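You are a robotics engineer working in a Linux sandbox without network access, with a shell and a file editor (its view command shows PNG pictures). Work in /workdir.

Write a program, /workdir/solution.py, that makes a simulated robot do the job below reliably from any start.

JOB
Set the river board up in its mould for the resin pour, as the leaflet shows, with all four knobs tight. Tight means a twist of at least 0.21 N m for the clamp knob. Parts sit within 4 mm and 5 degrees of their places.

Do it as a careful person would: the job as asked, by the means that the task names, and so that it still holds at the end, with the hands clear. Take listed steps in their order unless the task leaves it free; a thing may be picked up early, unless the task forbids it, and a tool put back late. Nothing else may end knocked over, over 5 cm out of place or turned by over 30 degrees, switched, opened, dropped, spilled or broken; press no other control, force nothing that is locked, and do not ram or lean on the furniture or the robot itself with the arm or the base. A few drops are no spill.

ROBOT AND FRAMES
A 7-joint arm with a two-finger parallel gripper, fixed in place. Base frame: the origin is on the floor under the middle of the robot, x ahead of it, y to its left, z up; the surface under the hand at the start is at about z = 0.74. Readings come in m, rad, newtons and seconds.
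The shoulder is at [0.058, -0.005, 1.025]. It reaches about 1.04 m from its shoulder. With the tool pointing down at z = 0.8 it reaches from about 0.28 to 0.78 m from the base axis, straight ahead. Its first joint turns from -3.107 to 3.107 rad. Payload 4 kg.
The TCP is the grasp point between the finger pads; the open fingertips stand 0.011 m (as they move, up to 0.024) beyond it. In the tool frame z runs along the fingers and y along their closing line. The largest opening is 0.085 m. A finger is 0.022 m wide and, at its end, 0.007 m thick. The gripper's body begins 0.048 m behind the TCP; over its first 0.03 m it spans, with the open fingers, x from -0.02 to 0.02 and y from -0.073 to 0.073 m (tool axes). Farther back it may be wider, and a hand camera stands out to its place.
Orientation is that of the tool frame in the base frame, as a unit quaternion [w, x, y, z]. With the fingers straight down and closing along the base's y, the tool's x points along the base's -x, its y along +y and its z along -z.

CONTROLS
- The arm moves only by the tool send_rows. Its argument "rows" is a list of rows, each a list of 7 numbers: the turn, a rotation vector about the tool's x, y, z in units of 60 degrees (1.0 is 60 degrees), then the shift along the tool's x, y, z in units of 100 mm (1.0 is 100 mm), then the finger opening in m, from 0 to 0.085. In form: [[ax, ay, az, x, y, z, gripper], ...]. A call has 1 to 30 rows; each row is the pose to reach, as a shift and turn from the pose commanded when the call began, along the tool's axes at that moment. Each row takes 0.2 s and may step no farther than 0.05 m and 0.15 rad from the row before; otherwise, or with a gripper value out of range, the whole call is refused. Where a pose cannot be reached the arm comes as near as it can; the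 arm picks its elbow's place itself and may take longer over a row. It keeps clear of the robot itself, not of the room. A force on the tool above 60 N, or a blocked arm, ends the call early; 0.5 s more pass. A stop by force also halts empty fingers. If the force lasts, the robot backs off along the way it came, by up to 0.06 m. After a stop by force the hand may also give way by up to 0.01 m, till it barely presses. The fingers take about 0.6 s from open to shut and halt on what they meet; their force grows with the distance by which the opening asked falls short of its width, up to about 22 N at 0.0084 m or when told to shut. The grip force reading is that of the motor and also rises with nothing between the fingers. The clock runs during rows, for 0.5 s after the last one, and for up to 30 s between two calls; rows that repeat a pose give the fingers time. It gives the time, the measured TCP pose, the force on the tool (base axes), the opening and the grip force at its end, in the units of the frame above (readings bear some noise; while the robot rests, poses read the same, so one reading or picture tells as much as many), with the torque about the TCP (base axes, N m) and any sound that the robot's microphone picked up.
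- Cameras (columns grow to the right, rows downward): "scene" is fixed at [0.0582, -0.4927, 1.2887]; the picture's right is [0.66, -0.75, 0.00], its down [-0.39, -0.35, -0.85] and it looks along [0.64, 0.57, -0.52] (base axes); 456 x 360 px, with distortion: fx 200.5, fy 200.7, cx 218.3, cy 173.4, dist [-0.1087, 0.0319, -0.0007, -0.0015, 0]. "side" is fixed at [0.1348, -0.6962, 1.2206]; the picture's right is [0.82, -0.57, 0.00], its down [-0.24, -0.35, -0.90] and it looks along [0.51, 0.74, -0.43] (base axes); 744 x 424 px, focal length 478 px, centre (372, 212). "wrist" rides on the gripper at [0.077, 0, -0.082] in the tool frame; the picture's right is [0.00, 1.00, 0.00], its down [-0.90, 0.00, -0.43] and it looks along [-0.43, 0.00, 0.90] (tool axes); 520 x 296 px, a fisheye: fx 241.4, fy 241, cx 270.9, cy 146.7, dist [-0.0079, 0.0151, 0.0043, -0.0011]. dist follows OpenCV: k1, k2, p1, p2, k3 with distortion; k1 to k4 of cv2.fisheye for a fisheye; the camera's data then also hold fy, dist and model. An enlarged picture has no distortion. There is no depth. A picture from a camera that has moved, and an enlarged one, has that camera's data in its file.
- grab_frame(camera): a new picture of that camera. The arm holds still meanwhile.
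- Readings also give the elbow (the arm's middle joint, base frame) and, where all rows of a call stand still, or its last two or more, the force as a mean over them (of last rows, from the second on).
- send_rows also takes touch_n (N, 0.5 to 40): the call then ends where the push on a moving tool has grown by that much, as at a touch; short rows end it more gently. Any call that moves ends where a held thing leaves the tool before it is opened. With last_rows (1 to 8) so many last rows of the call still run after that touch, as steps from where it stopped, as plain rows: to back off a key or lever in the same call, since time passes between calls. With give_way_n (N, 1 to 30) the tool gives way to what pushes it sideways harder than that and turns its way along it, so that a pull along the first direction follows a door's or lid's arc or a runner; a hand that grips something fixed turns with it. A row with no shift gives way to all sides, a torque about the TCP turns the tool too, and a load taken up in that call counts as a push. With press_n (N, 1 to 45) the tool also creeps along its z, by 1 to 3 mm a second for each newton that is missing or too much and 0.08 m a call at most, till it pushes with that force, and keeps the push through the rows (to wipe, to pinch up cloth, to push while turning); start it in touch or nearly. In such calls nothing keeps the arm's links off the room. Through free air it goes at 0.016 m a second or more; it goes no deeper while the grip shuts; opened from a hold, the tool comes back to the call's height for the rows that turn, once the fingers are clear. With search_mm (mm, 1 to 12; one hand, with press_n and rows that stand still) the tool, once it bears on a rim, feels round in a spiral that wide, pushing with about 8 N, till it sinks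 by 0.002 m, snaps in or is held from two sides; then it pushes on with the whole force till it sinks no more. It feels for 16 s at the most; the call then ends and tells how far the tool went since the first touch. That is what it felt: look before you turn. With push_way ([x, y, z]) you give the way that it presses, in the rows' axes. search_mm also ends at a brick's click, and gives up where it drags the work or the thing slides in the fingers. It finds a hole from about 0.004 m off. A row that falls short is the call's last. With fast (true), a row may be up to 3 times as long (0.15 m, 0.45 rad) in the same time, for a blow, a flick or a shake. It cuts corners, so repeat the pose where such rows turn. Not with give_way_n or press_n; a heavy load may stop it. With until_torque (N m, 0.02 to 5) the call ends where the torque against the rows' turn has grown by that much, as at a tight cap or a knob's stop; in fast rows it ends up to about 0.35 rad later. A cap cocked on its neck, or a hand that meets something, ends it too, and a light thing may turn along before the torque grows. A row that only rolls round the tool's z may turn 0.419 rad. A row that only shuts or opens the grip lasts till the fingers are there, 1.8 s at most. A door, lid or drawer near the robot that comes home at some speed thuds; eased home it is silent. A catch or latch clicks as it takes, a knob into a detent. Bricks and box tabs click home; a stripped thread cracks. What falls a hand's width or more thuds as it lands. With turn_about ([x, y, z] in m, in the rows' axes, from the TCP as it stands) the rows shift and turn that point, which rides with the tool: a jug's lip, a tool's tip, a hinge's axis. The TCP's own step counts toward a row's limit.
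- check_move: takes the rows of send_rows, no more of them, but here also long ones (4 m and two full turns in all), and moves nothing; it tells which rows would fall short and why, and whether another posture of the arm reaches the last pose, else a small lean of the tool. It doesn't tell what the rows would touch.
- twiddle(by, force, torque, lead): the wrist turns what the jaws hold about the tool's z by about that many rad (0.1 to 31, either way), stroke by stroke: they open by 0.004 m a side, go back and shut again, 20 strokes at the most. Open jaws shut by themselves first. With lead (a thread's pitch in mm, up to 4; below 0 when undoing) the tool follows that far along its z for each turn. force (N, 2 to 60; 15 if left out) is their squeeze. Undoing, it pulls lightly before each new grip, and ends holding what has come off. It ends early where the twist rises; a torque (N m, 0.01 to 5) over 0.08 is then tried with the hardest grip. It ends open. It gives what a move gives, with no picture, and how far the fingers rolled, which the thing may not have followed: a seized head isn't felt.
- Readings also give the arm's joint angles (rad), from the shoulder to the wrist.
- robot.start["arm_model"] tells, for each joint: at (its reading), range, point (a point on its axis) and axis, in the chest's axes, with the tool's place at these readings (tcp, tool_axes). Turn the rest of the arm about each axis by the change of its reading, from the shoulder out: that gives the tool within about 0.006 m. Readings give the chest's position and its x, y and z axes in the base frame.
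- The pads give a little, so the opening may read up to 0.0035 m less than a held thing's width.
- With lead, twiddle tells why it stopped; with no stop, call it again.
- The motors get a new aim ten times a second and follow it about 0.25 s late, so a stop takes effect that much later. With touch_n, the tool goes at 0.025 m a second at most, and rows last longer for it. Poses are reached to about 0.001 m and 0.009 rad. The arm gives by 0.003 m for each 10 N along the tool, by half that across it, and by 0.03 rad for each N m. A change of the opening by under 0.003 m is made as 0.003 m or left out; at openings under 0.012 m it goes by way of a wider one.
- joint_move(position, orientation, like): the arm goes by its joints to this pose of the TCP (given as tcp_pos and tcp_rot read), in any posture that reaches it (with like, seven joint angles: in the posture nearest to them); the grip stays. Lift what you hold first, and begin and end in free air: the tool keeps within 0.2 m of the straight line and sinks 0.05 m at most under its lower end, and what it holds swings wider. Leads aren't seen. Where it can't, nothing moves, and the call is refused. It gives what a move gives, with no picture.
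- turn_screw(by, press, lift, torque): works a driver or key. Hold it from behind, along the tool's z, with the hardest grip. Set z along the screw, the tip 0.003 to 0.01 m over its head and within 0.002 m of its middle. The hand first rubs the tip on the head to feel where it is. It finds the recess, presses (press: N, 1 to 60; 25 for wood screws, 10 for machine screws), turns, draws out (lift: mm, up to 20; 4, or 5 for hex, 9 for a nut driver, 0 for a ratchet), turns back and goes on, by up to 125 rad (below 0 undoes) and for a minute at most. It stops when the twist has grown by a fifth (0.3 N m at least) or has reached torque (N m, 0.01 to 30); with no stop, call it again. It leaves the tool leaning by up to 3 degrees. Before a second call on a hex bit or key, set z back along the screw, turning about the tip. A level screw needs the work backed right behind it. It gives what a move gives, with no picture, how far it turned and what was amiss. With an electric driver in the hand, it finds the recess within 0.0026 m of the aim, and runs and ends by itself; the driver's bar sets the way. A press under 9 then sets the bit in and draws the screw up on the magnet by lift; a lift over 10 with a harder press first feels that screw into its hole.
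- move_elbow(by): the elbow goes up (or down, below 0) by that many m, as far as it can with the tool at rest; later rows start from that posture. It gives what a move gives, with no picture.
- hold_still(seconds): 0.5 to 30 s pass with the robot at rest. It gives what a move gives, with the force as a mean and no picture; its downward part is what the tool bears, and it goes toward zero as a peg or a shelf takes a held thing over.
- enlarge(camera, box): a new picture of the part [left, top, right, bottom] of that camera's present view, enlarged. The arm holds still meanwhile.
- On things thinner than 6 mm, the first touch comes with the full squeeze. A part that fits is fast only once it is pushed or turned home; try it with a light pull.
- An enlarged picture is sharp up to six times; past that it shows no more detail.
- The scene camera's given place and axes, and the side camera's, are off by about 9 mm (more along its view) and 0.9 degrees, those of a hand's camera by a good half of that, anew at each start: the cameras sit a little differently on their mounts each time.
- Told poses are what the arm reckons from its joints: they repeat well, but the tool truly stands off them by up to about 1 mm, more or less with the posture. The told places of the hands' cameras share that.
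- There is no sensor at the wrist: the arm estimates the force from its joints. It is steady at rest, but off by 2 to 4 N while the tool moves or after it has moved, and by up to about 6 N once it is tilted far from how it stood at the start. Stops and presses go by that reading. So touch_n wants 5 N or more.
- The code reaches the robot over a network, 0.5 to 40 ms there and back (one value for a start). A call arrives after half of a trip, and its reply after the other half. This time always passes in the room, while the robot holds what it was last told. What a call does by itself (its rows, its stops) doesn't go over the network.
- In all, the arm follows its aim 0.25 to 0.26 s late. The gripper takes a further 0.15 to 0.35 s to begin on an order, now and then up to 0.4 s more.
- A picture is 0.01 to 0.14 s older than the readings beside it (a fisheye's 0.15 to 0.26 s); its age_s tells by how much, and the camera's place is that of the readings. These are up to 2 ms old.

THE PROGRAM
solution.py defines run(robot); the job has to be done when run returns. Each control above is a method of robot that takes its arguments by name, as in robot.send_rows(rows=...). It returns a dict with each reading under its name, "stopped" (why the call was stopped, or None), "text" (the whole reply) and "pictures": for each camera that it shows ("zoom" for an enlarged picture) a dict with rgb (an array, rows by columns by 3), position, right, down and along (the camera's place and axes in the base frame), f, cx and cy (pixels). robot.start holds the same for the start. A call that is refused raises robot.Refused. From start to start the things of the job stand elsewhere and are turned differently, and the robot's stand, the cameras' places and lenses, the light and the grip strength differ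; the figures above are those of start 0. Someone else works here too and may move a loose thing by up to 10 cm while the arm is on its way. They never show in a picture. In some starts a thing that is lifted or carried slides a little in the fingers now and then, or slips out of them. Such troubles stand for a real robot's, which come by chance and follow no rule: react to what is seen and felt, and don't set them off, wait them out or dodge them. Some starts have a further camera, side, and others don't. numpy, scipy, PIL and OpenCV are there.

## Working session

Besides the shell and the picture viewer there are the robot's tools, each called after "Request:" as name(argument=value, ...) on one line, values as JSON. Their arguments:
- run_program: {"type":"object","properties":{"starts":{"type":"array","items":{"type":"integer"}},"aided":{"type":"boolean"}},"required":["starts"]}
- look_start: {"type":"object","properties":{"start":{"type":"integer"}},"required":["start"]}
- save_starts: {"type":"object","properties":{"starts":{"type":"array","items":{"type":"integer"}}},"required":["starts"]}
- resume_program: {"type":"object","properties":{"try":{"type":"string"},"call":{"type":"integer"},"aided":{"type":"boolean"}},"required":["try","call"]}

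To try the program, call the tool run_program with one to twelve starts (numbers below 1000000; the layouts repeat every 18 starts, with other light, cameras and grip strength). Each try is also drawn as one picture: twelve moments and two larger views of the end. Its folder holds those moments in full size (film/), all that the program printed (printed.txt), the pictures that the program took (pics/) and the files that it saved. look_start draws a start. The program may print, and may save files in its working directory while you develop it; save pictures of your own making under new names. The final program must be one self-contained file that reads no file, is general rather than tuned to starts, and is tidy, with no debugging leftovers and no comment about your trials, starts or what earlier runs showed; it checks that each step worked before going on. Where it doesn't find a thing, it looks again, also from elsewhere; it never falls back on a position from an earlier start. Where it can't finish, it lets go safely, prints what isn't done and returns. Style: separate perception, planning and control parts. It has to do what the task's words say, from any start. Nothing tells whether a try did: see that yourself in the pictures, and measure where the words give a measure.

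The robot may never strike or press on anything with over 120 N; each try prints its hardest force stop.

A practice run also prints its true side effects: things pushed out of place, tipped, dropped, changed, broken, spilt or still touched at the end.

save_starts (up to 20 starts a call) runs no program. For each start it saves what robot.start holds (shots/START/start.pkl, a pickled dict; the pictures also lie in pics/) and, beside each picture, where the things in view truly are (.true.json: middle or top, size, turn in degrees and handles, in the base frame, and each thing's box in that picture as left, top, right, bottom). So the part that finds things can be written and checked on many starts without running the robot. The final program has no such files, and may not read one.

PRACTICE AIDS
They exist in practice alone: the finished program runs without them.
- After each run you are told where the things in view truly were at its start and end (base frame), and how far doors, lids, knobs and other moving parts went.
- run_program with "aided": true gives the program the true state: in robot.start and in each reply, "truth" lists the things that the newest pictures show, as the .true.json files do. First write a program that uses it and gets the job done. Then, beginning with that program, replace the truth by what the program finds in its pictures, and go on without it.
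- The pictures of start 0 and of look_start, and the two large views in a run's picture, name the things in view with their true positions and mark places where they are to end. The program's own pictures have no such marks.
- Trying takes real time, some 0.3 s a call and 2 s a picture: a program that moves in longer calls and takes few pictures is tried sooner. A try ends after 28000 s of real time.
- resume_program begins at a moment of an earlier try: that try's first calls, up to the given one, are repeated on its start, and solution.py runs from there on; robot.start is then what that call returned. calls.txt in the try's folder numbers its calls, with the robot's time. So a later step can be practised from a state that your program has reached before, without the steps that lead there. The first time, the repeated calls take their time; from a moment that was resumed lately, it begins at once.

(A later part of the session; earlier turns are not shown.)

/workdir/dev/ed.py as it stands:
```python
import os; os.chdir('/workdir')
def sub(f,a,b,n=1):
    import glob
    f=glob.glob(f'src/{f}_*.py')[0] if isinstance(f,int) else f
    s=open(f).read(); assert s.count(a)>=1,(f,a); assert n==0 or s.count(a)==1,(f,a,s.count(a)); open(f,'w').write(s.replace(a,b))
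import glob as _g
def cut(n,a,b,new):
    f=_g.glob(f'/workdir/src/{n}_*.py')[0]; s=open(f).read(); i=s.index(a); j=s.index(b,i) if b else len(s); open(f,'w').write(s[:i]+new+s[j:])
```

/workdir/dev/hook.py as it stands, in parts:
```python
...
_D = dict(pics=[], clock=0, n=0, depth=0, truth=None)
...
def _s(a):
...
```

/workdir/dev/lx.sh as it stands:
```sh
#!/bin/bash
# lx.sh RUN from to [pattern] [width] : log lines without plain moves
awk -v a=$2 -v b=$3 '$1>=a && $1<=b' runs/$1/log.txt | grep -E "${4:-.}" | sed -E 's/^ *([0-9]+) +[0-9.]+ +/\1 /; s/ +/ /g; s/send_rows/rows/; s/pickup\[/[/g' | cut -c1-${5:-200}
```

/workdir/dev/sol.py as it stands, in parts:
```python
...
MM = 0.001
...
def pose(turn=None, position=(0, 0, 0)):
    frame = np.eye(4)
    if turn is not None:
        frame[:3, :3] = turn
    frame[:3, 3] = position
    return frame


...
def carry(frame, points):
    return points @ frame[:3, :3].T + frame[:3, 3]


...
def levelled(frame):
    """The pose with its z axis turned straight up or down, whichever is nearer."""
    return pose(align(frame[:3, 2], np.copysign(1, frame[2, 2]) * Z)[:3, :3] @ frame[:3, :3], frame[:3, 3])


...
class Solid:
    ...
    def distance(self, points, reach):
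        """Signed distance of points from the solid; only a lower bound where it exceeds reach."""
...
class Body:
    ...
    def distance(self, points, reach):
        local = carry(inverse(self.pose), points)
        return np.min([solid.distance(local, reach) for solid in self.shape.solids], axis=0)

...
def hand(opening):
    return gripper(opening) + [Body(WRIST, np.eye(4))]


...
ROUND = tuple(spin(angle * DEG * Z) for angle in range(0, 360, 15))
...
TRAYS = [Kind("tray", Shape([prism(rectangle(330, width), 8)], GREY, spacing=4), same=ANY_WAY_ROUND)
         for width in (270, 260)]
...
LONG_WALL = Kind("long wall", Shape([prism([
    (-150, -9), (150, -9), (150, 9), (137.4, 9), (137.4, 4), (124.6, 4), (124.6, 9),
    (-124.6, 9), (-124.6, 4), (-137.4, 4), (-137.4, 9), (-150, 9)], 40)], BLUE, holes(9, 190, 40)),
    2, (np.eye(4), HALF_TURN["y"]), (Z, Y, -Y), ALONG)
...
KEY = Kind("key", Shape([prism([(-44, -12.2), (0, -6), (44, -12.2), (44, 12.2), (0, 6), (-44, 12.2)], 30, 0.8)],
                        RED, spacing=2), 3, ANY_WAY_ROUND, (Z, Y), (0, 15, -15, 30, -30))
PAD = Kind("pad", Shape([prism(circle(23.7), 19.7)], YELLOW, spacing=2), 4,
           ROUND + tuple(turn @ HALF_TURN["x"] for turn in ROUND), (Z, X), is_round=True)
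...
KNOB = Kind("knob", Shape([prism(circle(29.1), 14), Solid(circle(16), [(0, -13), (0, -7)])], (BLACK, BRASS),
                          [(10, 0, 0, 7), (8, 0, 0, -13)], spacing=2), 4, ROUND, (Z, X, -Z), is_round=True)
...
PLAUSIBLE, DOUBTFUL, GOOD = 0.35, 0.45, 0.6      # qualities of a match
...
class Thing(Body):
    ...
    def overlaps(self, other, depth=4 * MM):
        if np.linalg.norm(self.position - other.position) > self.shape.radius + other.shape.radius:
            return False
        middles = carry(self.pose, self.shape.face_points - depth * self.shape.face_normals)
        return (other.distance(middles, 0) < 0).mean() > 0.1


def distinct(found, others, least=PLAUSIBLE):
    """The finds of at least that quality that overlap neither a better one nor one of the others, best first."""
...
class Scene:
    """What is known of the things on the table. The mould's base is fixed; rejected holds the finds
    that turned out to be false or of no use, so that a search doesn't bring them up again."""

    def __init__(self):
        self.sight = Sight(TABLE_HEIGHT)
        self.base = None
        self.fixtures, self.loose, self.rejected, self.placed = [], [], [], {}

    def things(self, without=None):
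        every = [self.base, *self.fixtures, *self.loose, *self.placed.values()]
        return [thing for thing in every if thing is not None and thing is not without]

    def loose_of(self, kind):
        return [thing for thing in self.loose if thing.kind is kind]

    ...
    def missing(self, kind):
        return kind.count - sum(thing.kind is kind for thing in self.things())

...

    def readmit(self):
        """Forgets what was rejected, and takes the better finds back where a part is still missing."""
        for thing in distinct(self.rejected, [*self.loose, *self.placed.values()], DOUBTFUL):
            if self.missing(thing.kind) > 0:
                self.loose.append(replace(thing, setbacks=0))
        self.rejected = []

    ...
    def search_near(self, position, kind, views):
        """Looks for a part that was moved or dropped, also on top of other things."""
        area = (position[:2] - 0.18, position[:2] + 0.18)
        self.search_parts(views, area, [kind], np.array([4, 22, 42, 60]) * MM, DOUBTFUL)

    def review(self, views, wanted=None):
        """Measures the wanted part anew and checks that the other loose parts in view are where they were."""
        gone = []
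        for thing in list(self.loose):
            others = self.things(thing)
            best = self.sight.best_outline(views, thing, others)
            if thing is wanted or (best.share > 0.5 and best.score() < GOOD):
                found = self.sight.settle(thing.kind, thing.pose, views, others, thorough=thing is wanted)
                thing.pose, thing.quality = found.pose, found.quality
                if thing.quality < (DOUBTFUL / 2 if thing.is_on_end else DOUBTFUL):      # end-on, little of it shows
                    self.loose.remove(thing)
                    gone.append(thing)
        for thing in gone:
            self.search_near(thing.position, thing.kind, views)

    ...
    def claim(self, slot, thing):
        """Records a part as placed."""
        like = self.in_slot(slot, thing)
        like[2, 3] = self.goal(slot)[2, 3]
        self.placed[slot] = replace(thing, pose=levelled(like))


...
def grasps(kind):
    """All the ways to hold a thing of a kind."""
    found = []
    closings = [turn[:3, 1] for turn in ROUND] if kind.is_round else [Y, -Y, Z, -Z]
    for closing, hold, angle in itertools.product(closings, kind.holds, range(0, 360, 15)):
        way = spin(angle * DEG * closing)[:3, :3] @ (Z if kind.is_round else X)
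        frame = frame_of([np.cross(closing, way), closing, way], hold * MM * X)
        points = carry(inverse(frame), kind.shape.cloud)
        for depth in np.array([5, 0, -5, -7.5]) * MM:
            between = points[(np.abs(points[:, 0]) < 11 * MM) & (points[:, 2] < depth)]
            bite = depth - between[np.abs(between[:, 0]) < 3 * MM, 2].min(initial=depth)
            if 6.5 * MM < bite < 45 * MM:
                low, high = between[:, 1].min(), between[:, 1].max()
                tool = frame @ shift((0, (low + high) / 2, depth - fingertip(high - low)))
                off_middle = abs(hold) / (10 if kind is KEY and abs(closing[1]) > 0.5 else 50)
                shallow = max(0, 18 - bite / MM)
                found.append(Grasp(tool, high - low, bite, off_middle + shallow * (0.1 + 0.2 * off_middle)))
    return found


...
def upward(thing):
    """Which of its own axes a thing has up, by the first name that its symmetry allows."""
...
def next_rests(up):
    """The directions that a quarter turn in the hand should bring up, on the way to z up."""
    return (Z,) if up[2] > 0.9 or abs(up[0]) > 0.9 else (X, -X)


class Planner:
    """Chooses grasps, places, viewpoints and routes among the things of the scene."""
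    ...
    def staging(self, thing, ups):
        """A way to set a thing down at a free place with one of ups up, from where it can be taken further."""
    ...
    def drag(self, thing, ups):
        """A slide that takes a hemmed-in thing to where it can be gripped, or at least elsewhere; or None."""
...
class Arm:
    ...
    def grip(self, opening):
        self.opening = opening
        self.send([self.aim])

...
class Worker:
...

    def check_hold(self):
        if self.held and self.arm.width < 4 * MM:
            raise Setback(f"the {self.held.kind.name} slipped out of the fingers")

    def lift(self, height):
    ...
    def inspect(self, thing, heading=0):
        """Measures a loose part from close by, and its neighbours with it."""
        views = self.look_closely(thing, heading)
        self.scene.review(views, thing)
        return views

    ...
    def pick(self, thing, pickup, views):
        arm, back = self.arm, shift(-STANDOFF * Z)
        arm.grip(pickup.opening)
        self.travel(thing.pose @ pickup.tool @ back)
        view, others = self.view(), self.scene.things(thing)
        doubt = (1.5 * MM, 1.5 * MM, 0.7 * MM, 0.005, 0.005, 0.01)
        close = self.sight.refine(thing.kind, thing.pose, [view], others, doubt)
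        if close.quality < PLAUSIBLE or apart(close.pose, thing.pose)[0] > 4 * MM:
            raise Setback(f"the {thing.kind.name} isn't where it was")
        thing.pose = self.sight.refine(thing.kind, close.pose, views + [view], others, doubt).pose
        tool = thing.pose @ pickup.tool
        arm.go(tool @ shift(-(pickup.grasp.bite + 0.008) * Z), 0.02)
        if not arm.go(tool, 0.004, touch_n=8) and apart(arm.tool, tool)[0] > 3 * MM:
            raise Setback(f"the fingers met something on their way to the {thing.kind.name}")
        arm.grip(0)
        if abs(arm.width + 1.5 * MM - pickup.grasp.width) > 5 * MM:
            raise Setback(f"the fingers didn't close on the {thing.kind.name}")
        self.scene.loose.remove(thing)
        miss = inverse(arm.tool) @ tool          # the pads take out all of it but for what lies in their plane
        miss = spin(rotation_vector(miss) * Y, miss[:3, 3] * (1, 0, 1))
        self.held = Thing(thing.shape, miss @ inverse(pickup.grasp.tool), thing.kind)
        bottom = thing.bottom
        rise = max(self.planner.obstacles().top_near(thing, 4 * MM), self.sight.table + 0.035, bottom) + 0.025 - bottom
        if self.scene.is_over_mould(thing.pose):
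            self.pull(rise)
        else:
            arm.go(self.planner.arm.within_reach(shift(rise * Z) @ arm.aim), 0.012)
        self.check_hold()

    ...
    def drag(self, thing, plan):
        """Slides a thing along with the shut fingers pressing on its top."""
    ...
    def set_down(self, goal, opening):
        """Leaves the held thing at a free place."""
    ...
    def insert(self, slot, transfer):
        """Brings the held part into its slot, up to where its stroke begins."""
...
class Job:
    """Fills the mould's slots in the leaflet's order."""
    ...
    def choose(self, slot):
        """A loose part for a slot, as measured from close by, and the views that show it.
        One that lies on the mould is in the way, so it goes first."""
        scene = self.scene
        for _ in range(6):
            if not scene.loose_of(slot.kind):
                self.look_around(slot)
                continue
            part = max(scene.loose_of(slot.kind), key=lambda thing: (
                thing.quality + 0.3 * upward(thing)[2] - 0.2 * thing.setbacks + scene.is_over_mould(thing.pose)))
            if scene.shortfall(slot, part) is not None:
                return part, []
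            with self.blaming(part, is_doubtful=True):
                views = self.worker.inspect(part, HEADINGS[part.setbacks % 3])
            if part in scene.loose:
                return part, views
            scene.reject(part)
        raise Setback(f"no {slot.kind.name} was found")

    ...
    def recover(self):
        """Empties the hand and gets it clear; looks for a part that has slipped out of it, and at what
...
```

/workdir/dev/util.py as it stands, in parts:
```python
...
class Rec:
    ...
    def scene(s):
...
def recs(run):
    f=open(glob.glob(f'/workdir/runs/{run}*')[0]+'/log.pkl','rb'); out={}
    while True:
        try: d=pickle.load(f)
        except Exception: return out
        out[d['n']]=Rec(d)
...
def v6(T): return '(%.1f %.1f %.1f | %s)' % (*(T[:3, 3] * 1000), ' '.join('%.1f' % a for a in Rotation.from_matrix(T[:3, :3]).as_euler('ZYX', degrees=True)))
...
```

View /workdir/tmp/m.png

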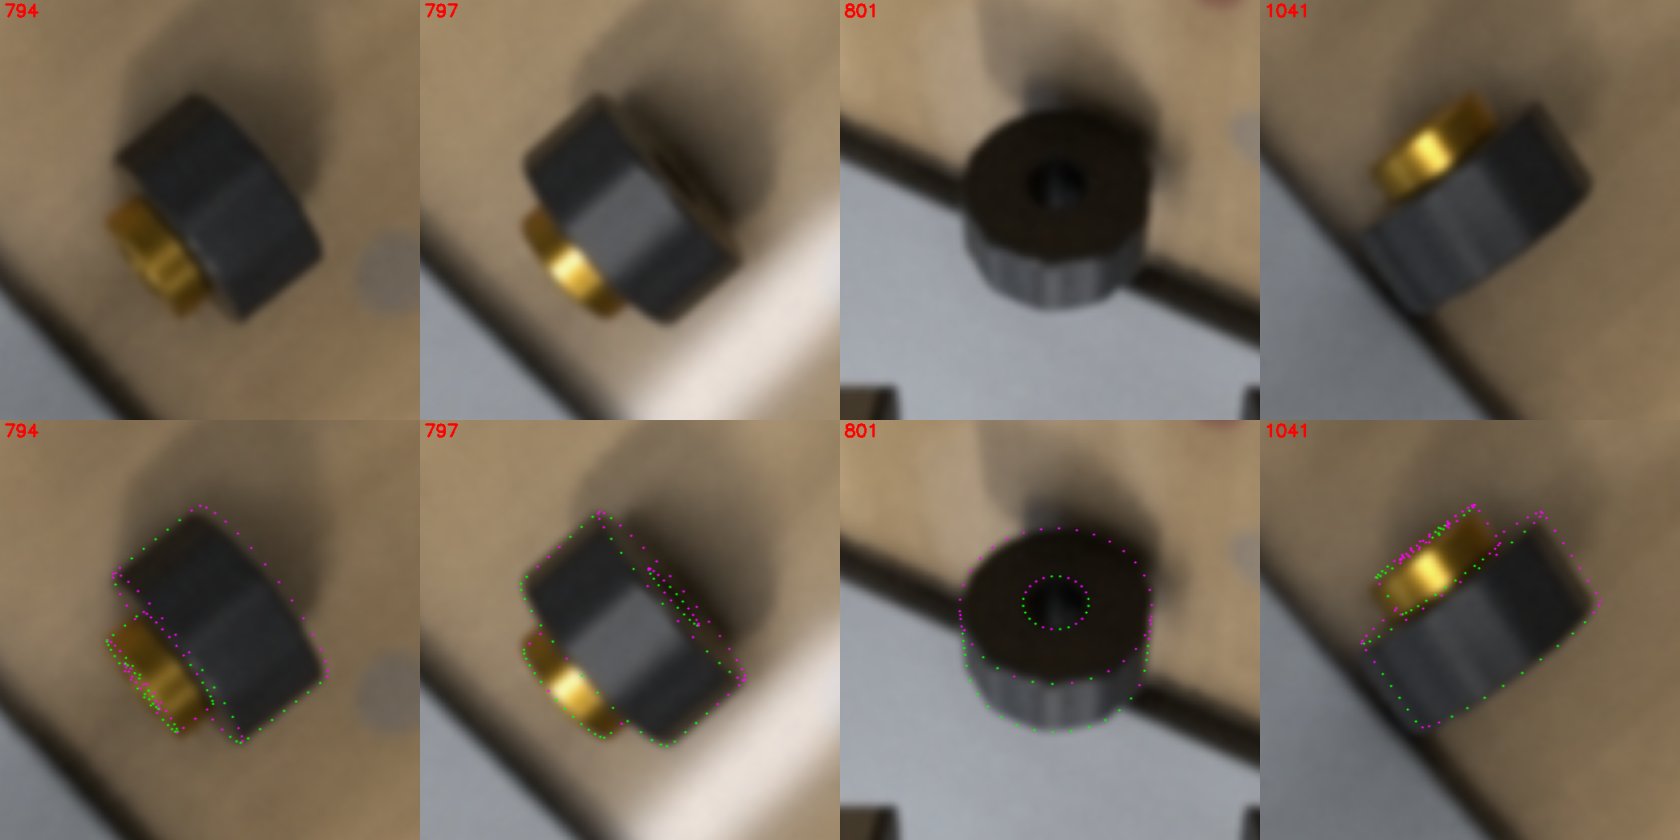

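```bash
cd /workdir && grep -n "def distance" -A14 src/1_geometry.py | head -50; grep -h "> pick \[\(knob\|pad\)" runs/0[2-4]*/log.txt | sed -E 's/.*pick \[([a-z]+).*pickup\[\(([^|]*)\| *([^ ]+) ([^ ]+) [^)]*\) w([0-9.]+) b([0-9]+).*/\1 pitch \4 w\5 b\6/' | sort | uniq -c | sort -k2,2 -k1,1nr | head -50
```

```text
138:    def distance(self, points, reach):
139-        """Signed distance of points from the solid; only a lower bound where it exceeds reach."""
140-        excess = np.abs(points - self.middle) - self.half
141-        distance = excess.max(1)
142-        near = distance < reach
143-        if near.any():
144-            across = self.outline_distance(points[near]) + np.interp(points[near, 2], self.heights, self.insets)
145-            along = excess[near, 2]
146-            distance[near] = np.where((across > 0) & (along > 0), np.hypot(across, along), np.maximum(across, along))
147-        return distance
148-
149-    def blocks(self, eye, points):
150-        """Which of the points the solid hides from the eye."""
151-        rays = points - eye
152-        rays[np.abs(rays) < 1e-9] = 1e-9
--
263:    def distance(self, points, reach):
264-        local = carry(inverse(self.pose), points)
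265-        return np.min([solid.distance(local, reach) for solid in self.shape.solids], axis=0)
266-
267-    def blocks(self, eye, points):
268-        back = inverse(self.pose)
269-        eye, points = carry(back, eye), carry(back, points)
270-        return np.any([solid.blocks(eye, points) for solid in self.shape.solids], axis=0)
    213 knob pitch 0.0 w29.0 b12
     27 knob pitch 0.0 w29.1 b12
     13 knob pitch -60.0 w29.0 b16
     10 knob pitch -45.0 w29.1 b18
     10 knob pitch 15.0 w29.0 b13
      8 knob pitch -15.0 w29.0 b13
      3 knob pitch -45.0 w29.0 b18
      2 knob pitch -60.0 w27.3 b9
      2 knob pitch -60.0 w28.7 b11
      1 knob pitch -60.0 w29.1 b16
      1 knob pitch -60.0 w29.1 b21
      1 knob pitch -90.0 w29.1 b20
      1 knob pitch 45.0 w29.1 b18
    170 pad pitch 0.0 w23.6 b15
     64 pad pitch 0.0 w23.7 b15
     14 pad pitch -45.0 w23.7 b15
      9 pad pitch -15.0 w23.6 b16
      5 pad pitch -30.0 w23.6 b13
      5 pad pitch -30.0 w23.7 b13
      4 pad pitch -45.0 w23.6 b15
      4 pad pitch -45.0 w23.7 b20
      4 pad pitch -60.0 w23.7 b20
      4 pad pitch 15.0 w23.6 b16
      3 pad pitch -60.0 w23.7 b15
      3 pad pitch 15.0 w23.7 b16
      2 pad pitch -15.0 w23.7 b16
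      2 pad pitch 30.0 w23.7 b13
      1 pad pitch 30.0 w23.6 b13
      1 pad pitch 30.0 w23.6 b18
```

```bash
cd /workdir && grep -A12 "> pick \[knob.*w28.7 b11" runs/0[2-4]*/log.txt | grep "pick\|!\|set_down\|in_hand" | cut -c1-220; cat > tmp/e41.py <<'E'
import sys; sys.path.insert(0,'dev')
from ed import *
sub(5,'''    """All the ways to hold a thing of a kind."""
    found = []
    closings = [turn[:3, 1] for turn in ROUND] if kind.is_round else [Y, -Y, Z, -Z]
''','''    """All the ways to hold a thing of a kind. The fingertips have to reach a round one's middle,
    or they squeeze it out."""
    found = []
    closings = [turn[:3, 1] for turn in ROUND] if kind.is_round else [Y, -Y, Z, -Z]
''')
sub(5,'''        for depth in np.array([5, 0, -5, -7.5]) * MM:''','''        for depth in np.array((5, 0) if kind.is_round else (5, 0, -5, -7.5)) * MM:''')
sub(6,'''    def check_hold(self):
''','''    def check_hold(self):
        if self.held and "left the tool" in self.arm.stopped:
            self.arm.grip(0)
''')
sub(6,'''        self.scene.loose.remove(thing)
        miss''','''        self.scene.take(thing)
        miss''')
sub(4,'''    that turned out to be false or of no use, so that a search doesn't bring them up again."""
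''','''    that turned out to be false or of no use, so that a search doesn't bring them up again.
    least is the quality that a loose part has to show from close by."""
''')
sub(4,'''        self.base = None
        self.fixtures, self''','''        self.base, self.least = None, DOUBTFUL
        self.fixtures, self''')
sub(4,'''    def readmit(self):
        """Forgets what was rejected, and takes the better finds back where a part is still missing."""
        for thing in distinct(self.rejected, [*self.loose, *self.placed.values()], DOUBTFUL):
''','''    def take(self, thing):
        """Records a part as being in the hand. What was rejected where it lay was no false find."""
        self.loose.remove(thing)
        self.rejected = [other for other in self.rejected if not other.overlaps(thing)]

    def readmit(self):
        """Asks for less until the next part is placed, forgets what was rejected, and takes the better
        finds back where a part is still missing."""
        self.least = max(self.least - 0.06, PLAUSIBLE)
        for thing in distinct(self.rejected, [*self.loose, *self.placed.values()], self.least):
''')
sub(4,'''np.array([4, 22, 42, 60]) * MM, DOUBTFUL)
''','''np.array([4, 22, 42, 60]) * MM, self.least)

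    def find_top_of(self, thing):
        """A part that looks the same either way up and has toppled off a tray has its top away from that.
        Its pose is made to say so, and it then gets stood up as it stood before."""
        flips = [thing.pose @ turn for turn in thing.kind.same if turn[2, 2] < 0]
        ends = carry(thing.pose, np.outer((1, -1), Z) * 5 * MM)
        gaps = [tray.distance(ends, 1) for tray in self.fixtures if tray.kind in TRAYS]
        if flips and gaps and abs(thing.pose[2, 2]) < 0.7 and not thing.is_on_end and np.argmin(gaps) % 2 == 0:
            thing.pose = max(flips, key=lambda flip: flip[2, :3] @ thing.pose[2, :3])
''')
sub(4,'''(DOUBTFUL / 2 if thing.is_on_end else DOUBTFUL):      # end-on''','''(self.least / 2 if thing.is_on_end else self.least):      # end-on''')
sub(4,'''        self.placed[slot] = replace(thing, pose=levelled(like))
''','''        self.placed[slot], self.least = replace(thing, pose=levelled(like)), DOUBTFUL
''')
sub(7,'''            if part in scene.loose:
                return part, views
            scene.reject''','''            if part in scene.loose:
                scene.find_top_of(part)
                return part, views
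            scene.reject''')
E
python tmp/e41.py && python dev/build.py && awk 'length>120' dev/sol.py; cat dev/resume.py; cat tmp/x_fill.py; cat dev/build.py
```

```text
runs/027_start37/log.txt: 723 1733.5   > pick [knob(539.3 -452.0 755.6 | -113.9 -90.0 -160.1)q0.54 pickup[(21.4 12.5 14.3 | -150.0 -60.0 180.0) w28.7 b11 o37.7 c5.28] [v720 v723]] 
runs/027_start37/log.txt- 731 1749.2   > set_down [(520.0 -340.0 761.0 | -150.0 0.0 0.0) 0.0387] 
runs/027_start37/log.txt- 735 1756.6    < in_hand  -> knob(0.5 -0.1 30.9 | -131.8 48.6 -138.9)q0.66 1.3s
runs/037_start3997/log.txt: 713 1702.0   > pick [knob(539.0 -453.2 755.4 | 122.4 -90.0 -36.5)q0.57 pickup[(21.4 12.5 14.3 | -150.0 -60.0 180.0) w28.7 b11 o37.7 c5.37] [v710 v713]] 
runs/037_start3997/log.txt- 720 1714.0   ! pick the fingers didn't close on the knob
runs/037_start3997/log.txt- 720 1714.0  ! fill the fingers didn't close on the knob
                if thing.quality < (self.least / 2 if thing.is_on_end else self.least):      # end-on, little of it shows
# resume.py RUN call [extra.py]: writes solution.py that resumes with the scene as logged at the picture at/after that call
from util import *
import base64
R=recs(sys.argv[1]); n=int(sys.argv[2]); ns=sorted(R)
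d=R[min(x for x in ns if x>=n)].d
s=int(sys.argv[1].split('start')[1])
if R[ns[0]].d.get('start'): st=R[ns[0]].d['start']
else: st=pickle.load(open(f'shots/{s}/start.pkl','rb'))
state=dict(mount=d['mount'].tolist(),table=float(d['table']),top=d['top'].tolist(),gains=d['gains'].tolist(),n=n,
  things=[(a,b,P.tolist(),float(q),w) for a,b,P,q,w in d['things']],
  start=json.loads(json.dumps({k:st[k] for k in ('arm_model','chest axes','chest position')},default=lambda x:x.tolist())))
code='''
_STATE=%r
def _restore(job):
    w=job.worker; sc=job.scene; S=_STATE; _D['n']=S['n']
    sc.sight.mount=np.array(S['mount']); sc.sight.table=S['table']; sc.sight.top=np.float32(S['top']); w.gains=np.array(S['gains'])
    w.arm.opening=w.arm.width
    kinds={k.name:k for k in (BASE,LEAFLET,*KIT)}; slots=list(itertools.chain(*STEPS.values()))
    for tag,name,P,q,wd in S['things']:
        P=np.array(P); k=kinds.get(name) or min(TRAYS,key=lambda k:abs(k.shape.size[1]-wd)); t=Thing(k.shape,P,k,q)
        if k is BASE: sc.base=t
        elif tag=='fix': sc.fixtures.append(t)
        elif tag=='loose': sc.loose.append(t)
        elif tag=='held': w.held=t; w.arm.opening=0
        else: sc.placed[min((x for x in slots if x.kind is k),key=lambda x:np.linalg.norm((sc.base.pose@x.pose)[:3,3]-P[:3,3]))]=t
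Job.begin=_restore
_run2=run
def run(robot):
    for k,v in _STATE['start'].items(): robot.start.setdefault(k,v)
    robot.start.update(_STATE['start'])
    _run2(robot)
''' % state
open('dev/_res.py','w').write(code)
os.system('python dev/build.py dev/hook.py dev/_res.py '+' '.join(sys.argv[3:]))
_as0 = Job.assemble
def _assemble(self):
    w = self.worker; sc = self.scene; slot = sc.empty_slots()[0]; n0 = len(sc.placed)
    part = Thing(slot.kind.shape, sc.goal(slot), slot.kind, 0.7)
    self.bring = lambda s: (self.__dict__.pop('bring'), part)[1]
    es = Scene.empty_slots
    Scene.empty_slots = lambda s: es(s) if len(s.placed) <= n0 and _D['n'] < 620 else []
    st = Scene.strays
    _as0(self)
    return False
Job.assemble = _assemble
import glob,sys
src=''.join(open(f).read() for f in sorted(glob.glob('/workdir/src/[0-9]_*.py')))
open('/workdir/dev/sol.py','w').write(src)
extra=''.join('\n\n'+open(f).read() for f in sys.argv[1:] if f!='final')
if len(sys.argv)>1: open('/workdir/solution.py','w').write(src+extra)
```

```bash
cd /workdir && cat > tmp/e42.py <<'E'
import sys; sys.path.insert(0,'dev')
from ed import *
sub(4,'''self.least):      # end-on, little of it shows''','''self.least):    # end-on, little of it shows''')
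E
python tmp/e42.py; cat > tmp/t_plan.py <<'E'
import sys; sys.path.insert(0,'dev')
from util import *
for run,n in (('040_start7021',797),('037_start3997',713)):
    R=recs(run); ns=sorted(R); sc=R[min(x for x in ns if x>n)].scene()
    P=Planner(R[ns[0]].d['start'],sc); k=sc.loose_of(KNOB)[0]
    up=upward(k); t=time.time()
    plan=P.staging(k,(*next_rests(up),up))
    print(run,v6(k.pose), plan and (v6(plan.pickup.tool), plan.pickup.grasp.width, plan.pickup.grasp.bite, plan.pickup.opening, plan.pickup.cost, v6(plan.goal), v6(k.pose@plan.pickup.tool)), time.time()-t)
E
python tmp/t_plan.py; awk 'length>120' dev/sol.py
cat > tmp/x_stage.py <<'E'
def _tr(name):
    return [(t['name'], t['centre'], t.get('yaw'), t.get('tilt')) for t in _D['truth']['things' ] if name in t['name']] if isinstance(_D['truth'], dict) else [(t['name'], t['centre'], t.get('yaw'), t.get('tilt')) for t in _D['truth'] or [] if name in t['name']]
def _assemble(self):
    w = self.worker; sc = self.scene
    for kind in (LONG_WALL, KEY, PAD, KNOB):
        for part in sc.loose_of(kind):
            if upward(part)[2] > 0.9 and abs(part.pose[2, 2]) > 0.95: continue
            try:
                views = w.inspect(part)
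                if part not in sc.loose: print('gone', _s(part)); continue
                b = part.pose[:3, 2].copy(); sc.find_top_of(part)
                if upward(part)[2] > 0.9: continue
                print('lying', _s(part), 'z', b.round(2), '->', part.pose[:3, 2].round(2))
                for _ in range(4):
                    if upward(part)[2] > 0.9: break
                    up = upward(part); ups = (*next_rests(up), up)
                    plan = self.planner.staging(part, ups) or self.planner.drag(part, ups)
                    if not plan: print('no plan'); break
                    if isinstance(plan, Drag): w.drag(part, plan)
                    else:
                        w.pick(part, plan.pickup, views); part = w.set_down(plan.goal, plan.opening)
                    views = w.inspect(part)
                    print('  now', _s(part), part in sc.loose)
                    if part not in sc.loose: break
                T = [t for t in _tr(kind.name.split()[-1]) if np.linalg.norm(np.array(t[1]) - part.position) < 0.03]
                print('  truth', T)
            except Setback as e:
                print('setback', e); self.recover()
    return False
Job.assemble = _assemble
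E
python dev/build.py dev/hook.py tmp/x_stage.py
```

```text
040_start7021 (538.9 -452.4 754.4 | -112.5 -90.0 -160.8) ('(18.6 0.0 0.0 | 0.0 -90.0 0.0)', np.float64(0.0291), np.float64(0.019550000000000005), np.float64(0.0511), np.float64(0.0065720192494144415), '(520.0 -280.0 762.5 | 120.0 -90.0 0.0)', '(538.9 -452.4 773.0 | -93.3 0.0 -180.0)') 0.46282458305358887
037_start3997 (539.0 -453.2 755.4 | 122.4 -90.0 -36.5) ('(18.6 0.0 0.0 | 0.0 -90.0 0.0)', np.float64(0.0291), np.float64(0.019550000000000005), np.float64(0.0511), np.float64(0.006969977388809618), '(520.0 -280.0 762.5 | 120.0 -90.0 0.0)', '(539.0 -453.2 774.0 | -94.1 -0.0 -180.0)') 0.32680320739746094<sys>:0: UserWarning: Gimbal lock detected. Setting third angle to zero since it is not possible to uniquely determine all angles.
```

Request:
run_program(starts=[7021,3009,4004,4008,7033], aided=true)

```text
start 7021: the program ran to its end; ended at 250 s after 129 calls; force stops 0; side effects: none; picture: runs/041_start7021/film.png
truly, at the start (base frame, m): mould base middle [0.63, 0.03, 0.785], turned -90.0 degrees; long mould wall middle [0.574, 0.458, 0.768], turned 2.0 degrees; short mould wall middle [0.681, -0.287, 0.768], turned -90.0 degrees; hold-down bar middle [0.661, -0.177, 0.756], turned -90.0 degrees; long mould wall middle [0.575, 0.409, 0.768], turned 2.0 degrees; short mould wall middle [0.681, -0.342, 0.768], turned -90.0 degrees; hold-down bar middle [0.661, -0.232, 0.756], turned -90.0 degrees; dark wood slab middle [0.577, 0.348, 0.758], turned 2.0 degrees; pale wood slab middle [0.579, 0.253, 0.758], turned 2.0 degrees; bow-tie key middle [0.425, -0.128, 0.752], turned 120.0 degrees; bow-tie key middle [0.49, -0.233, 0.763], turned -90.0 degrees; bow-tie key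 middle [0.49, -0.288, 0.763], turned -90.0 degrees; pressure pad middle [0.741, -0.401, 0.758], turned -90.0 degrees; pressure pad middle [0.702, -0.449, 0.752], turned -176.0 degrees; pressure pad middle [0.631, -0.401, 0.758], turned -90.0 degrees; pressure pad middle [0.569, -0.38, 0.758], turned -59.0 degrees
truly, at the end (base frame, m): mould base middle [0.63, 0.03, 0.785], turned -90.0 degrees; long mould wall middle [0.574, 0.458, 0.768], turned 2.0 degrees; short mould wall middle [0.681, -0.287, 0.768], turned -90.0 degrees; hold-down bar middle [0.661, -0.177, 0.756], turned -90.0 degrees; long mould wall middle [0.575, 0.409, 0.768], turned 2.0 degrees; short mould wall middle [0.681, -0.342, 0.768], turned -90.0 degrees; hold-down bar middle [0.661, -0.232, 0.756], turned -90.0 degrees; dark wood slab middle [0.577, 0.348, 0.758], turned 2.0 degrees; pale wood slab middle [0.579, 0.253, 0.758], turned 2.0 degrees; bow-tie key middle [0.468, -0.092, 0.752], turned -137.0 degrees; bow-tie key middle [0.49, -0.233, 0.763], turned -90.0 degrees; bow-tie key middle [0.49, -0.288, 0.763], turned -90.0 degrees; pressure pad middle [0.741, -0.401, 0.758], turned -90.0 degrees; pressure pad middle [0.52, -0.341, 0.758], turned -10.0 degrees; pressure pad middle [0.631, -0.401, 0.758], turned -90.0 degrees; pressure pad middle [0.569, -0.38, 0.758], turned -59.0 degrees
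lying key(424.1 -127.8 753.0 | -145.9 -0.0 90.0)q0.78 z [ 0.56 -0.83  0.  ] -> [-0.56  0.83 -0.  ]
setback the key isn't where it was
lying pad(701.3 -448.6 751.9 | 98.5 -89.9 -4.7)q0.73 z [ 0.07 -1.    0.  ] -> [ 0.07 -1.    0.  ]
  now pad(519.5 -341.8 760.1 | 58.4 -90.0 31.1)q0.70 True
  now pad(519.5 -340.6 758.1 | -118.1 -0.0 0.0)q0.75 True
  truth [('pressure pad', [0.52, -0.341, 0.758], -10.0, 0)]
lying knob(538.7 -452.6 754.8 | 109.3 -90.0 -22.8)q0.51 z [-0.06 -1.    0.  ] -> [-0.06 -1.    0.  ]
  now knob(500.2 -539.6 754.9 | -51.9 -89.9 82.1)q0.55 True
setback the knob isn't where it was
Not done: placing 2 of the long walls; placing 2 of the short walls; placing 2 of the slabs; placing 3 of the keys; placing 4 of the pads; placing 2 of the bars; placing 4 of the knobs; tightening all four knobs.
placed 0 clock 250 real 370 cpu 81

start 3009: the program ran to its end; ended at 178 s after 93 calls; force stops 0; side effects: none; picture: runs/041_start3009/film.png
truly, at the start (base frame, m): mould base middle [0.564, 0.131, 0.785], turned -88.0 degrees; long mould wall middle [0.5, 0.562, 0.768], turned 0.0 degrees; short mould wall middle [0.58, -0.188, 0.768], turned -90.0 degrees; hold-down bar middle [0.56, -0.078, 0.756], turned -90.0 degrees; long mould wall middle [0.5, 0.513, 0.768], turned 0.0 degrees; short mould wall middle [0.58, -0.243, 0.768], turned -90.0 degrees; hold-down bar middle [0.56, -0.133, 0.756], turned -90.0 degrees; dark wood slab middle [0.5, 0.452, 0.758], turned 0.0 degrees; pale wood slab middle [0.5, 0.357, 0.758], turned 0.0 degrees; bow-tie key middle [0.388, 0.013, 0.755], turned 111.0 degrees; bow-tie key middle [0.389, -0.133, 0.763], turned -90.0 degrees; bow-tie key middle [0.338, -0.179, 0.763], turned 89.0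 degrees; pressure pad middle [0.675, -0.294, 0.754], turned 30.0 degrees; pressure pad middle [0.585, -0.302, 0.758], turned -90.0 degrees; pressure pad middle [0.502, -0.348, 0.752], turned -2.0 degrees; pressure pad middle [0.624, -0.306, 0.758], turned -74.0 degrees
truly, at the end (base frame, m): mould base middle [0.564, 0.131, 0.785], turned -88.0 degrees; long mould wall middle [0.5, 0.562, 0.768], turned 0.0 degrees; short mould wall middle [0.58, -0.188, 0.768], turned -90.0 degrees; hold-down bar middle [0.56, -0.078, 0.756], turned -90.0 degrees; long mould wall middle [0.5, 0.513, 0.768], turned 0.0 degrees; short mould wall middle [0.58, -0.243, 0.768], turned -90.0 degrees; hold-down bar middle [0.56, -0.133, 0.756], turned -90.0 degrees; dark wood slab middle [0.5, 0.452, 0.758], turned 0.0 degrees; pale wood slab middle [0.5, 0.357, 0.758], turned 0.0 degrees; bow-tie key middle [0.388, 0.013, 0.755], turned 111.0 degrees; bow-tie key middle [0.389, -0.133, 0.763], turned -90.0 degrees; bow-tie key middle [0.338, -0.179, 0.763], turned 89.0 degrees; pressure pad middle [0.675, -0.294, 0.754], turned 30.0 degrees; pressure pad middle [0.585, -0.302, 0.758], turned -90.0 degrees; pressure pad middle [0.42, -0.44, 0.75], turned -86.0 degrees; pressure pad middle [0.624, -0.306, 0.758], turned -74.0 degrees
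lying pad(501.9 -347.6 752.0 | 177.6 31.4 -90.0)q0.79 z [ 0.04  1.   -0.  ] -> [-0.04 -1.    0.  ]
  now pad(419.9 -440.1 749.3 | 145.9 0.0 0.0)q0.81 True
  truth [('pressure pad', [0.42, -0.44, 0.75], -86.0, 0)]
lying knob(368.4 -335.8 755.0 | 3.8 -3.0 46.8)q0.68 z [ 0.01 -0.73  0.68] -> [ 0.01 -0.73  0.68]
  now knob(500.7 -380.8 753.5 | 57.0 0.0 0.0)q0.76 True
  truth []
Not done: placing 2 of the long walls; placing 2 of the short walls; placing 2 of the slabs; placing 3 of the keys; placing 4 of the pads; placing 2 of the bars; placing 4 of the knobs; tightening all four knobs.
placed 0 clock 178 real 297 cpu 80

start 4004: the program ran to its end; ended at 177 s after 89 calls; force stops 0; side effects: none; picture: runs/041_start4004/film.png
truly, at the start (base frame, m): mould base middle [0.58, 0.18, 0.785], turned -90.0 degrees; long mould wall middle [0.554, 0.607, 0.768], turned -2.0 degrees; short mould wall middle [0.63, -0.138, 0.768], turned -90.0 degrees; hold-down bar middle [0.61, -0.028, 0.756], turned -90.0 degrees; long mould wall middle [0.553, 0.558, 0.768], turned -2.0 degrees; short mould wall middle [0.63, -0.193, 0.768], turned -90.0 degrees; hold-down bar middle [0.61, -0.083, 0.756], turned -90.0 degrees; dark wood slab middle [0.551, 0.497, 0.758], turned -2.0 degrees; pale wood slab middle [0.548, 0.402, 0.758], turned -2.0 degrees; bow-tie key middle [0.398, 0.054, 0.755], turned -67.0 degrees; bow-tie key middle [0.439, -0.083, 0.763], turned -90.0 degrees; bow-tie key middle [0.468, -0.172, 0.763], turned 179.0 degrees; pressure pad middle [0.683, -0.245, 0.758], turned -65.0 degrees; pressure pad middle [0.477, -0.301, 0.752], turned 2.0 degrees; pressure pad middle [0.618, -0.245, 0.758], turned -9.0 degrees; pressure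 pad middle [0.521, -0.299, 0.752], turned 180.0 degrees
truly, at the end (base frame, m): mould base middle [0.58, 0.18, 0.785], turned -90.0 degrees; long mould wall middle [0.554, 0.607, 0.768], turned -2.0 degrees; short mould wall middle [0.63, -0.138, 0.768], turned -90.0 degrees; hold-down bar middle [0.61, -0.028, 0.756], turned -90.0 degrees; long mould wall middle [0.553, 0.558, 0.768], turned -2.0 degrees; short mould wall middle [0.63, -0.193, 0.768], turned -90.0 degrees; hold-down bar middle [0.61, -0.083, 0.756], turned -90.0 degrees; dark wood slab middle [0.551, 0.497, 0.758], turned -2.0 degrees; pale wood slab middle [0.548, 0.402, 0.758], turned -2.0 degrees; bow-tie key middle [0.398, 0.054, 0.755], turned -67.0 degrees; bow-tie key middle [0.439, -0.083, 0.763], turned -90.0 degrees; bow-tie key middle [0.468, -0.172, 0.763], turned 179.0 degrees; pressure pad middle [0.683, -0.245, 0.758], turned -65.0 degrees; pressure pad middle [0.461, -0.4, 0.75], turned 142.0 degrees; pressure pad middle [0.618, -0.245, 0.758], turned -9.0 degrees; pressure pad middle [0.56, -0.34, 0.75], turned -22.0 degrees
lying pad(477.1 -300.5 752.0 | 90.3 -90.0 2.0)q0.79 z [ 0.04 -1.    0.  ] -> [ 0.04 -1.    0.  ]
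  now pad(460.3 -399.3 750.1 | -148.3 -0.0 -0.0)q0.81 True
  truth [('pressure pad', [0.461, -0.4, 0.75], 142.0, 0)]
lying pad(520.4 -298.4 752.1 | 92.9 -90.0 -3.4)q0.79 z [-0.01 -1.    0.  ] -> [-0.01 -1.    0.  ]
  now pad(559.8 -339.0 750.2 | -123.7 -0.1 -0.0)q0.81 True
  truth [('pressure pad', [0.56, -0.34, 0.75], -22.0, 0)]
Not done: placing 2 of the long walls; placing 2 of the short walls; placing 2 of the slabs; placing 3 of the keys; placing 4 of the pads; placing 2 of the bars; placing 4 of the knobs; tightening all four knobs.
placed 0 clock 177 real 268 cpu 54

start 4008: the program ran to its end; ended at 182 s after 90 calls; force stops 0; side effects: none; picture: runs/041_start4008/film.png
truly, at the start (base frame, m): mould base middle [0.497, 0.081, 0.785], turned -92.0 degrees; long mould wall middle [0.441, 0.512, 0.768], turned -2.0 degrees; short mould wall middle [0.722, -0.211, 0.76], turned 9.0 degrees; hold-down bar middle [0.51, -0.128, 0.756], turned -90.0 degrees; long mould wall middle [0.439, 0.463, 0.768], turned -2.0 degrees; short mould wall middle [0.53, -0.293, 0.768], turned -90.0 degrees; hold-down bar middle [0.51, -0.183, 0.756], turned -90.0 degrees; dark wood slab middle [0.437, 0.402, 0.758], turned -2.0 degrees; pale wood slab middle [0.416, 0.316, 0.758], turned 2.0 degrees; bow-tie key middle [0.296, -0.086, 0.76], turned 146.0 degrees; bow-tie key middle [0.339, -0.183, 0.763], turned -90.0 degrees; bow-tie key middle [0.376, -0.227, 0.763], turned -86.0 degrees; pressure pad middle [0.59, -0.352, 0.758], turned -90.0 degrees; pressure pad middle [0.535, -0.352, 0.758], turned -90.0 degrees; pressure pad middle [0.476, -0.334, 0.758], turned -87.0 degrees; pressure pad middle [0.26, -0.372, 0.752], turned -90.0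 degrees
truly, at the end (base frame, m): mould base middle [0.497, 0.081, 0.785], turned -92.0 degrees; long mould wall middle [0.441, 0.512, 0.768], turned -2.0 degrees; short mould wall middle [0.722, -0.211, 0.76], turned 9.0 degrees; hold-down bar middle [0.51, -0.128, 0.756], turned -90.0 degrees; long mould wall middle [0.439, 0.463, 0.768], turned -2.0 degrees; short mould wall middle [0.53, -0.293, 0.768], turned -90.0 degrees; hold-down bar middle [0.51, -0.183, 0.756], turned -90.0 degrees; dark wood slab middle [0.437, 0.402, 0.758], turned -2.0 degrees; pale wood slab middle [0.416, 0.316, 0.758], turned 2.0 degrees; bow-tie key middle [0.296, -0.086, 0.76], turned 146.0 degrees; bow-tie key middle [0.339, -0.183, 0.763], turned -90.0 degrees; bow-tie key middle [0.376, -0.227, 0.763], turned -86.0 degrees; pressure pad middle [0.59, -0.352, 0.758], turned -90.0 degrees; pressure pad middle [0.535, -0.352, 0.758], turned -90.0 degrees; pressure pad middle [0.476, -0.334, 0.758], turned -87.0 degrees; pressure pad middle [0.44, -0.44, 0.75], turned 66.0 degrees
lying pad(259.2 -371.3 752.2 | -134.4 -90.0 130.3)q0.68 z [-1.    0.07 -0.  ] -> [-1.    0.07 -0.  ]
  now pad(439.5 -439.0 750.0 | -121.1 -0.0 -0.0)q0.76 True
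  truth [('pressure pad', [0.44, -0.44, 0.75], 66.0, 0)]
lying knob(327.7 -402.4 754.4 | 98.0 -90.0 -7.3)q0.55 z [ 0.01 -1.    0.  ] -> [ 0.01 -1.    0.  ]
  now knob(339.8 -499.4 753.2 | 29.7 0.0 0.0)q0.70 True
  truth []
Not done: placing 2 of the long walls; placing 2 of the short walls; placing 2 of the slabs; placing 3 of the keys; placing 4 of the pads; placing 2 of the bars; placing 4 of the knobs; tightening all four knobs.
placed 0 clock 182 real 331 cpu 87

start 7033: the program ran to its end; ended at 282 s after 152 calls; force stops 0; side effects: none; picture: runs/041_start7033/film.png
truly, at the start (base frame, m): mould base middle [0.438, 0.23, 0.785], turned -89.0 degrees; long mould wall middle [0.434, 0.712, 0.749], turned 179.0 degrees; short mould wall middle [0.48, -0.088, 0.768], turned -90.0 degrees; hold-down bar middle [0.46, 0.022, 0.756], turned -90.0 degrees; long mould wall middle [0.487, 0.62, 0.768], turned -179.0 degrees; short mould wall middle [0.48, -0.143, 0.768], turned -90.0 degrees; hold-down bar middle [0.46, -0.033, 0.756], turned -90.0 degrees; dark wood slab middle [0.399, 0.558, 0.758], turned -1.0 degrees; pale wood slab middle [0.396, 0.463, 0.758], turned -1.0 degrees; bow-tie key middle [0.289, 0.022, 0.763], turned -90.0 degrees; bow-tie key middle [0.289, -0.033, 0.763], turned -90.0 degrees; bow-tie key middle [0.341, -0.087, 0.763], turned 84.0 degrees; pressure pad middle [0.558, -0.22, 0.758], turned 71.0 degrees; pressure pad middle [0.496, -0.188, 0.758], turned 139.0 degrees; pressure pad middle [0.43, -0.202, 0.758], turned -90.0 degrees; pressure pad middle [0.364, -0.249, 0.752], turned -4.0 degrees
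truly, at the end (base frame, m): mould base middle [0.438, 0.23, 0.785], turned -89.0 degrees; long mould wall middle [0.762, -0.182, 0.76], turned 90.0 degrees; short mould wall middle [0.48, -0.088, 0.768], turned -90.0 degrees; hold-down bar middle [0.46, 0.022, 0.756], turned -90.0 degrees; long mould wall middle [0.487, 0.62, 0.768], turned -179.0 degrees; short mould wall middle [0.48, -0.143, 0.768], turned -90.0 degrees; hold-down bar middle [0.46, -0.033, 0.756], turned -90.0 degrees; dark wood slab middle [0.399, 0.558, 0.758], turned -1.0 degrees; pale wood slab middle [0.396, 0.463, 0.758], turned -1.0 degrees; bow-tie key middle [0.289, 0.022, 0.763], turned -90.0 degrees; bow-tie key middle [0.289, -0.033, 0.763], turned -90.0 degrees; bow-tie key middle [0.341, -0.087, 0.763], turned 84.0 degrees; pressure pad middle [0.558, -0.22, 0.758], turned 71.0 degrees; pressure pad middle [0.496, -0.188, 0.758], turned 139.0 degrees; pressure pad middle [0.43, -0.202, 0.758], turned -90.0 degrees; pressure pad middle [0.42, -0.32, 0.75], turned 31.0 degrees
lying long wall(433.8 711.0 749.3 | -1.1 0.0 -90.0)q0.85 z [-0.02 -1.   -0.  ] -> [0.02 1.   0.  ]
  now long wall(480.3 -318.8 891.0 | 134.6 -89.9 -134.9)q0.67 True
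  now long wall(763.0 -182.0 760.3 | 90.1 -0.0 -0.1)q0.79 True
  truth [('long mould wall', [0.762, -0.182, 0.76], 90.0, 0)]
lying pad(364.0 -248.6 752.3 | 83.2 -90.0 4.1)q0.71 z [-0.05 -1.    0.  ] -> [-0.05 -1.    0.  ]
  now pad(420.1 -320.0 750.4 | 63.7 0.0 -0.0)q0.72 True
  truth [('pressure pad', [0.42, -0.32, 0.75], 31.0, 0)]
lying knob(218.5 -246.6 755.0 | 51.9 -90.0 3.6)q0.56 z [-0.57 -0.82  0.  ] -> [-0.57 -0.82  0.  ]
  now knob(301.3 -340.1 753.9 | 59.4 0.0 0.0)q0.67 True
  truth []
Not done: placing 2 of the long walls; placing 2 of the short walls; placing 2 of the slabs; placing 3 of the keys; placing 4 of the pads; placing 2 of the bars; placing 4 of the knobs; tightening all four knobs.
placed 0 clock 282 real 452 cpu 109
```

```bash
cd /workdir && bash dev/lx.sh 041_start7021 92 130 | cut -c1-220; python - <<'E'
import sys; sys.path.insert(0,'dev')
from util import *
R=recs('041_start7021'); print(sorted(R)[-8:])
E
```

```text
93 . rows 3 (449.6 -338.9 871.0 | -36.0 -12.1 -179.8) w33.6 F [1.3 2.1 0.3] q [0.5 1.8 0.7 0.5] 
95 review [v92 v95] pad(519.5 -340.6 758.1 | -118.1 -0.0 0.0)q0.75 gone [] 1.2s
95 > inspect [knob(538.7 -452.6 755.5 | -177.9 -90.0 -96.4)q0.48] 
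96 . rows 3 (523.7 -383.7 873.4 | -42.9 -11.8 -179.9) w33.6 F [ 1. -0.6 -0.9] q [0.5 1.4 0.9 0.3] 
99 . rows 2 (469.2 -440.8 871.8 | -42.9 -11.8 -179.9) w33.6 F [ 1. -0.7 0.5] q [0.5 1.4 0.9 0.4] 
101 < search short wall -> [short wall(680.6 -341.5 767.9 | 0.4 0.0 0.0)q0.45] 3.2s
101 review [v98 v101] knob(538.7 -452.6 754.8 | 109.3 -90.0 -22.8)q0.51 gone [short wall(680.6 -341.5 767.9 | 0.4 0.0 0.0)q0.45] 4.7s
101 < staging knob(538.7 -452.6 754.8 | 109.3 -90.0 -22.8)q0.51 -> transfer[[(18.6 0.0 0.0 | 0.0 -90.0 0.0) w29.1 b20 o51.1 c0.01] goal(500.0 -540.0 754.5 | 30.0 -90.0 0.0) o39.1 c4.12] 
101 > pick [knob(538.7 -452.6 754.8 | 109.3 -90.0 -22.8)q0.51 [(18.6 0.0 0.0 | 0.0 -90.0 0.0) w29.1 b20 o51.1 c0.01] [v98 v101]] 
102 . rows 1 (468.8 -441.7 871.9 | -42.9 -11.8 -179.9) w51.7 F [0.5 1.6 0.1] q [0.5 1.4 0.9 0.5] 
103 . rows 10 (538.4 -451.7 822.5 | -93.2 -0.0 179.8) w51.7 F [-0.3 0.9 1. ] q [ 0.7 0.9 1.3 -0.6] 
106 . rows 2 (539.3 -452.0 801.7 | -93.7 0.0 -180.0) w51.7 F [ 0.2 2.2 -0.8] q [ 0.7 0.9 1.3 -0.6] 
107 . rows 7 {'touch_n': 8} (538.7 -452.0 774.2 | -93.7 0.4 -179.8) w51.7 F [0.1 0.2 0.6] q [ 0.7 0.9 1.2 -0.6] 
108 . rows 1 (538.7 -452.0 774.2 | -93.7 0.4 -179.8) w29.3 F [-0.1 0.2 0.7] q [ 0.7 0.9 1.2 -0.6] 
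109 . rows 5 (538.6 -452.2 833.2 | -93.8 0.4 -179.8) w28.8 F [ 0.9 1. -1.2] q [ 0.7 0.9 1.3 -0.6] 
109 > set_down [(500.0 -540.0 754.5 | 30.0 -90.0 0.0) 0.0391] 
110 . rows 9 (500.6 -539.6 802.0 | -149.7 0.4 179.9) w28.8 F [ 1.3 0.8 -0.4] q [ 0.8 0.6 1.5 -1.5] 
112 < in_hand -> knob(1.5 -0.1 21.1 | 179.9 89.7 -180.0)q0.27 1.1s
112 moved 0.0 0.0 0.0 0.0 0.0 0.0 0.00
112 > lower [(500.5 -539.7 772.9 | -150.0 0.2 -180.0) 0.0040] 
113 . rows 3 (500.7 -539.4 780.6 | -149.7 0.4 179.9) w28.8 F [0.8 1.4 1.5] q [ 0.8 0.7 1.4 -1.5] 
114 . rows 7 {'touch_n': 10} (500.9 -539.9 776.9 | -149.7 0.4 179.9) w28.8 F [ 0.6 -1.3 -0.1] q [ 0.8 0.7 1.4 -1.5] stopped in row 7: TOUCH 
114 < lower -> 0.0040 
114 > release [0.0391] 
115 . rows 1 (501.5 -539.0 776.7 | -149.7 0.4 180.0) w39.2 F [0.2 0.4 0.4] q [ 0.8 0.7 1.4 -1.5] 
116 . rows 4 (500.4 -539.2 826.1 | -149.7 0.4 179.9) w39.2 F [ 0. 1.5 -0.6] q [ 0.8 0.6 1.5 -1.5] 
116 > inspect [knob(500.4 -540.1 758.5 | -109.8 -89.8 140.1)q0.00] 
117 . move_elbow 0 {'by': 0.2} (500.9 -539.7 826.4 | -149.7 0.4 180.0) w39.2 F [ 0.5 0.1 -0.9] q [ 0.2 0.6 1.4 -1.6] 
118 . rows 16 (494.3 -469.3 874.8 | -50.3 -12.0 179.9) w39.2 F [ 0.9 -0.2 -1.3] q [-0.1 1.3 0.9 -0.2] 
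121 . rows 3 (432.8 -519.8 875.0 | -50.5 -11.9 -180.0) w39.2 F [0.6 2.3 0.4] q [-0.2 1.3 0.9 -0. ] 
123 review [v120 v123] knob(500.2 -539.6 754.9 | -51.9 -89.9 82.1)q0.55 gone [] 1.7s
123 < staging knob(500.2 -539.6 754.9 | -51.9 -89.9 82.1)q0.55 -> transfer[[(13.2 0.0 13.2 | 180.0 -45.0 180.0) w29.1 b18 o51.1 c3.85] goal(500.0 -540.0 753.0 | -150.0 0.0 0.0) o39.1 c4.78] 
123 > pick [knob(500.2 -539.6 754.9 | -51.9 -89.9 82.1)q0.55 [(13.2 0.0 13.2 | 180.0 -45.0 180.0) w29.1 b18 o51.1 c3.85] [v120 v123]] 
124 . rows 1 (432.8 -519.8 874.9 | -50.5 -11.9 -180.0) w51.2 F [0.5 2.4 0.3] q [-0.2 1.3 0.9 -0. ] 
125 . rows 20 (459.0 -553.7 818.3 | -128.8 33.4 -168.1) w51.2 F [-0.2 0.5 -1.3] q [-0.1 0.7 1.4 -1. ] 
126 . rows 5 (458.4 -563.7 803.6 | -150.2 45.2 179.6) w51.2 F [-2.4 -0.2 -0.9] q [-0.2 0.6 1.5 -1.2] 
128 ! pick the knob isn't where it was
128 > recover [] 
129 . rows 2 {'touch_n': 15} (458.7 -563.5 883.8 | -150.1 45.1 179.7) w51.2 F [-1. 0.5 -0.5] q [-0.2 0.5 1.6 -1.3] 
[95, 98, 101, 105, 112, 120, 123, 128]
```

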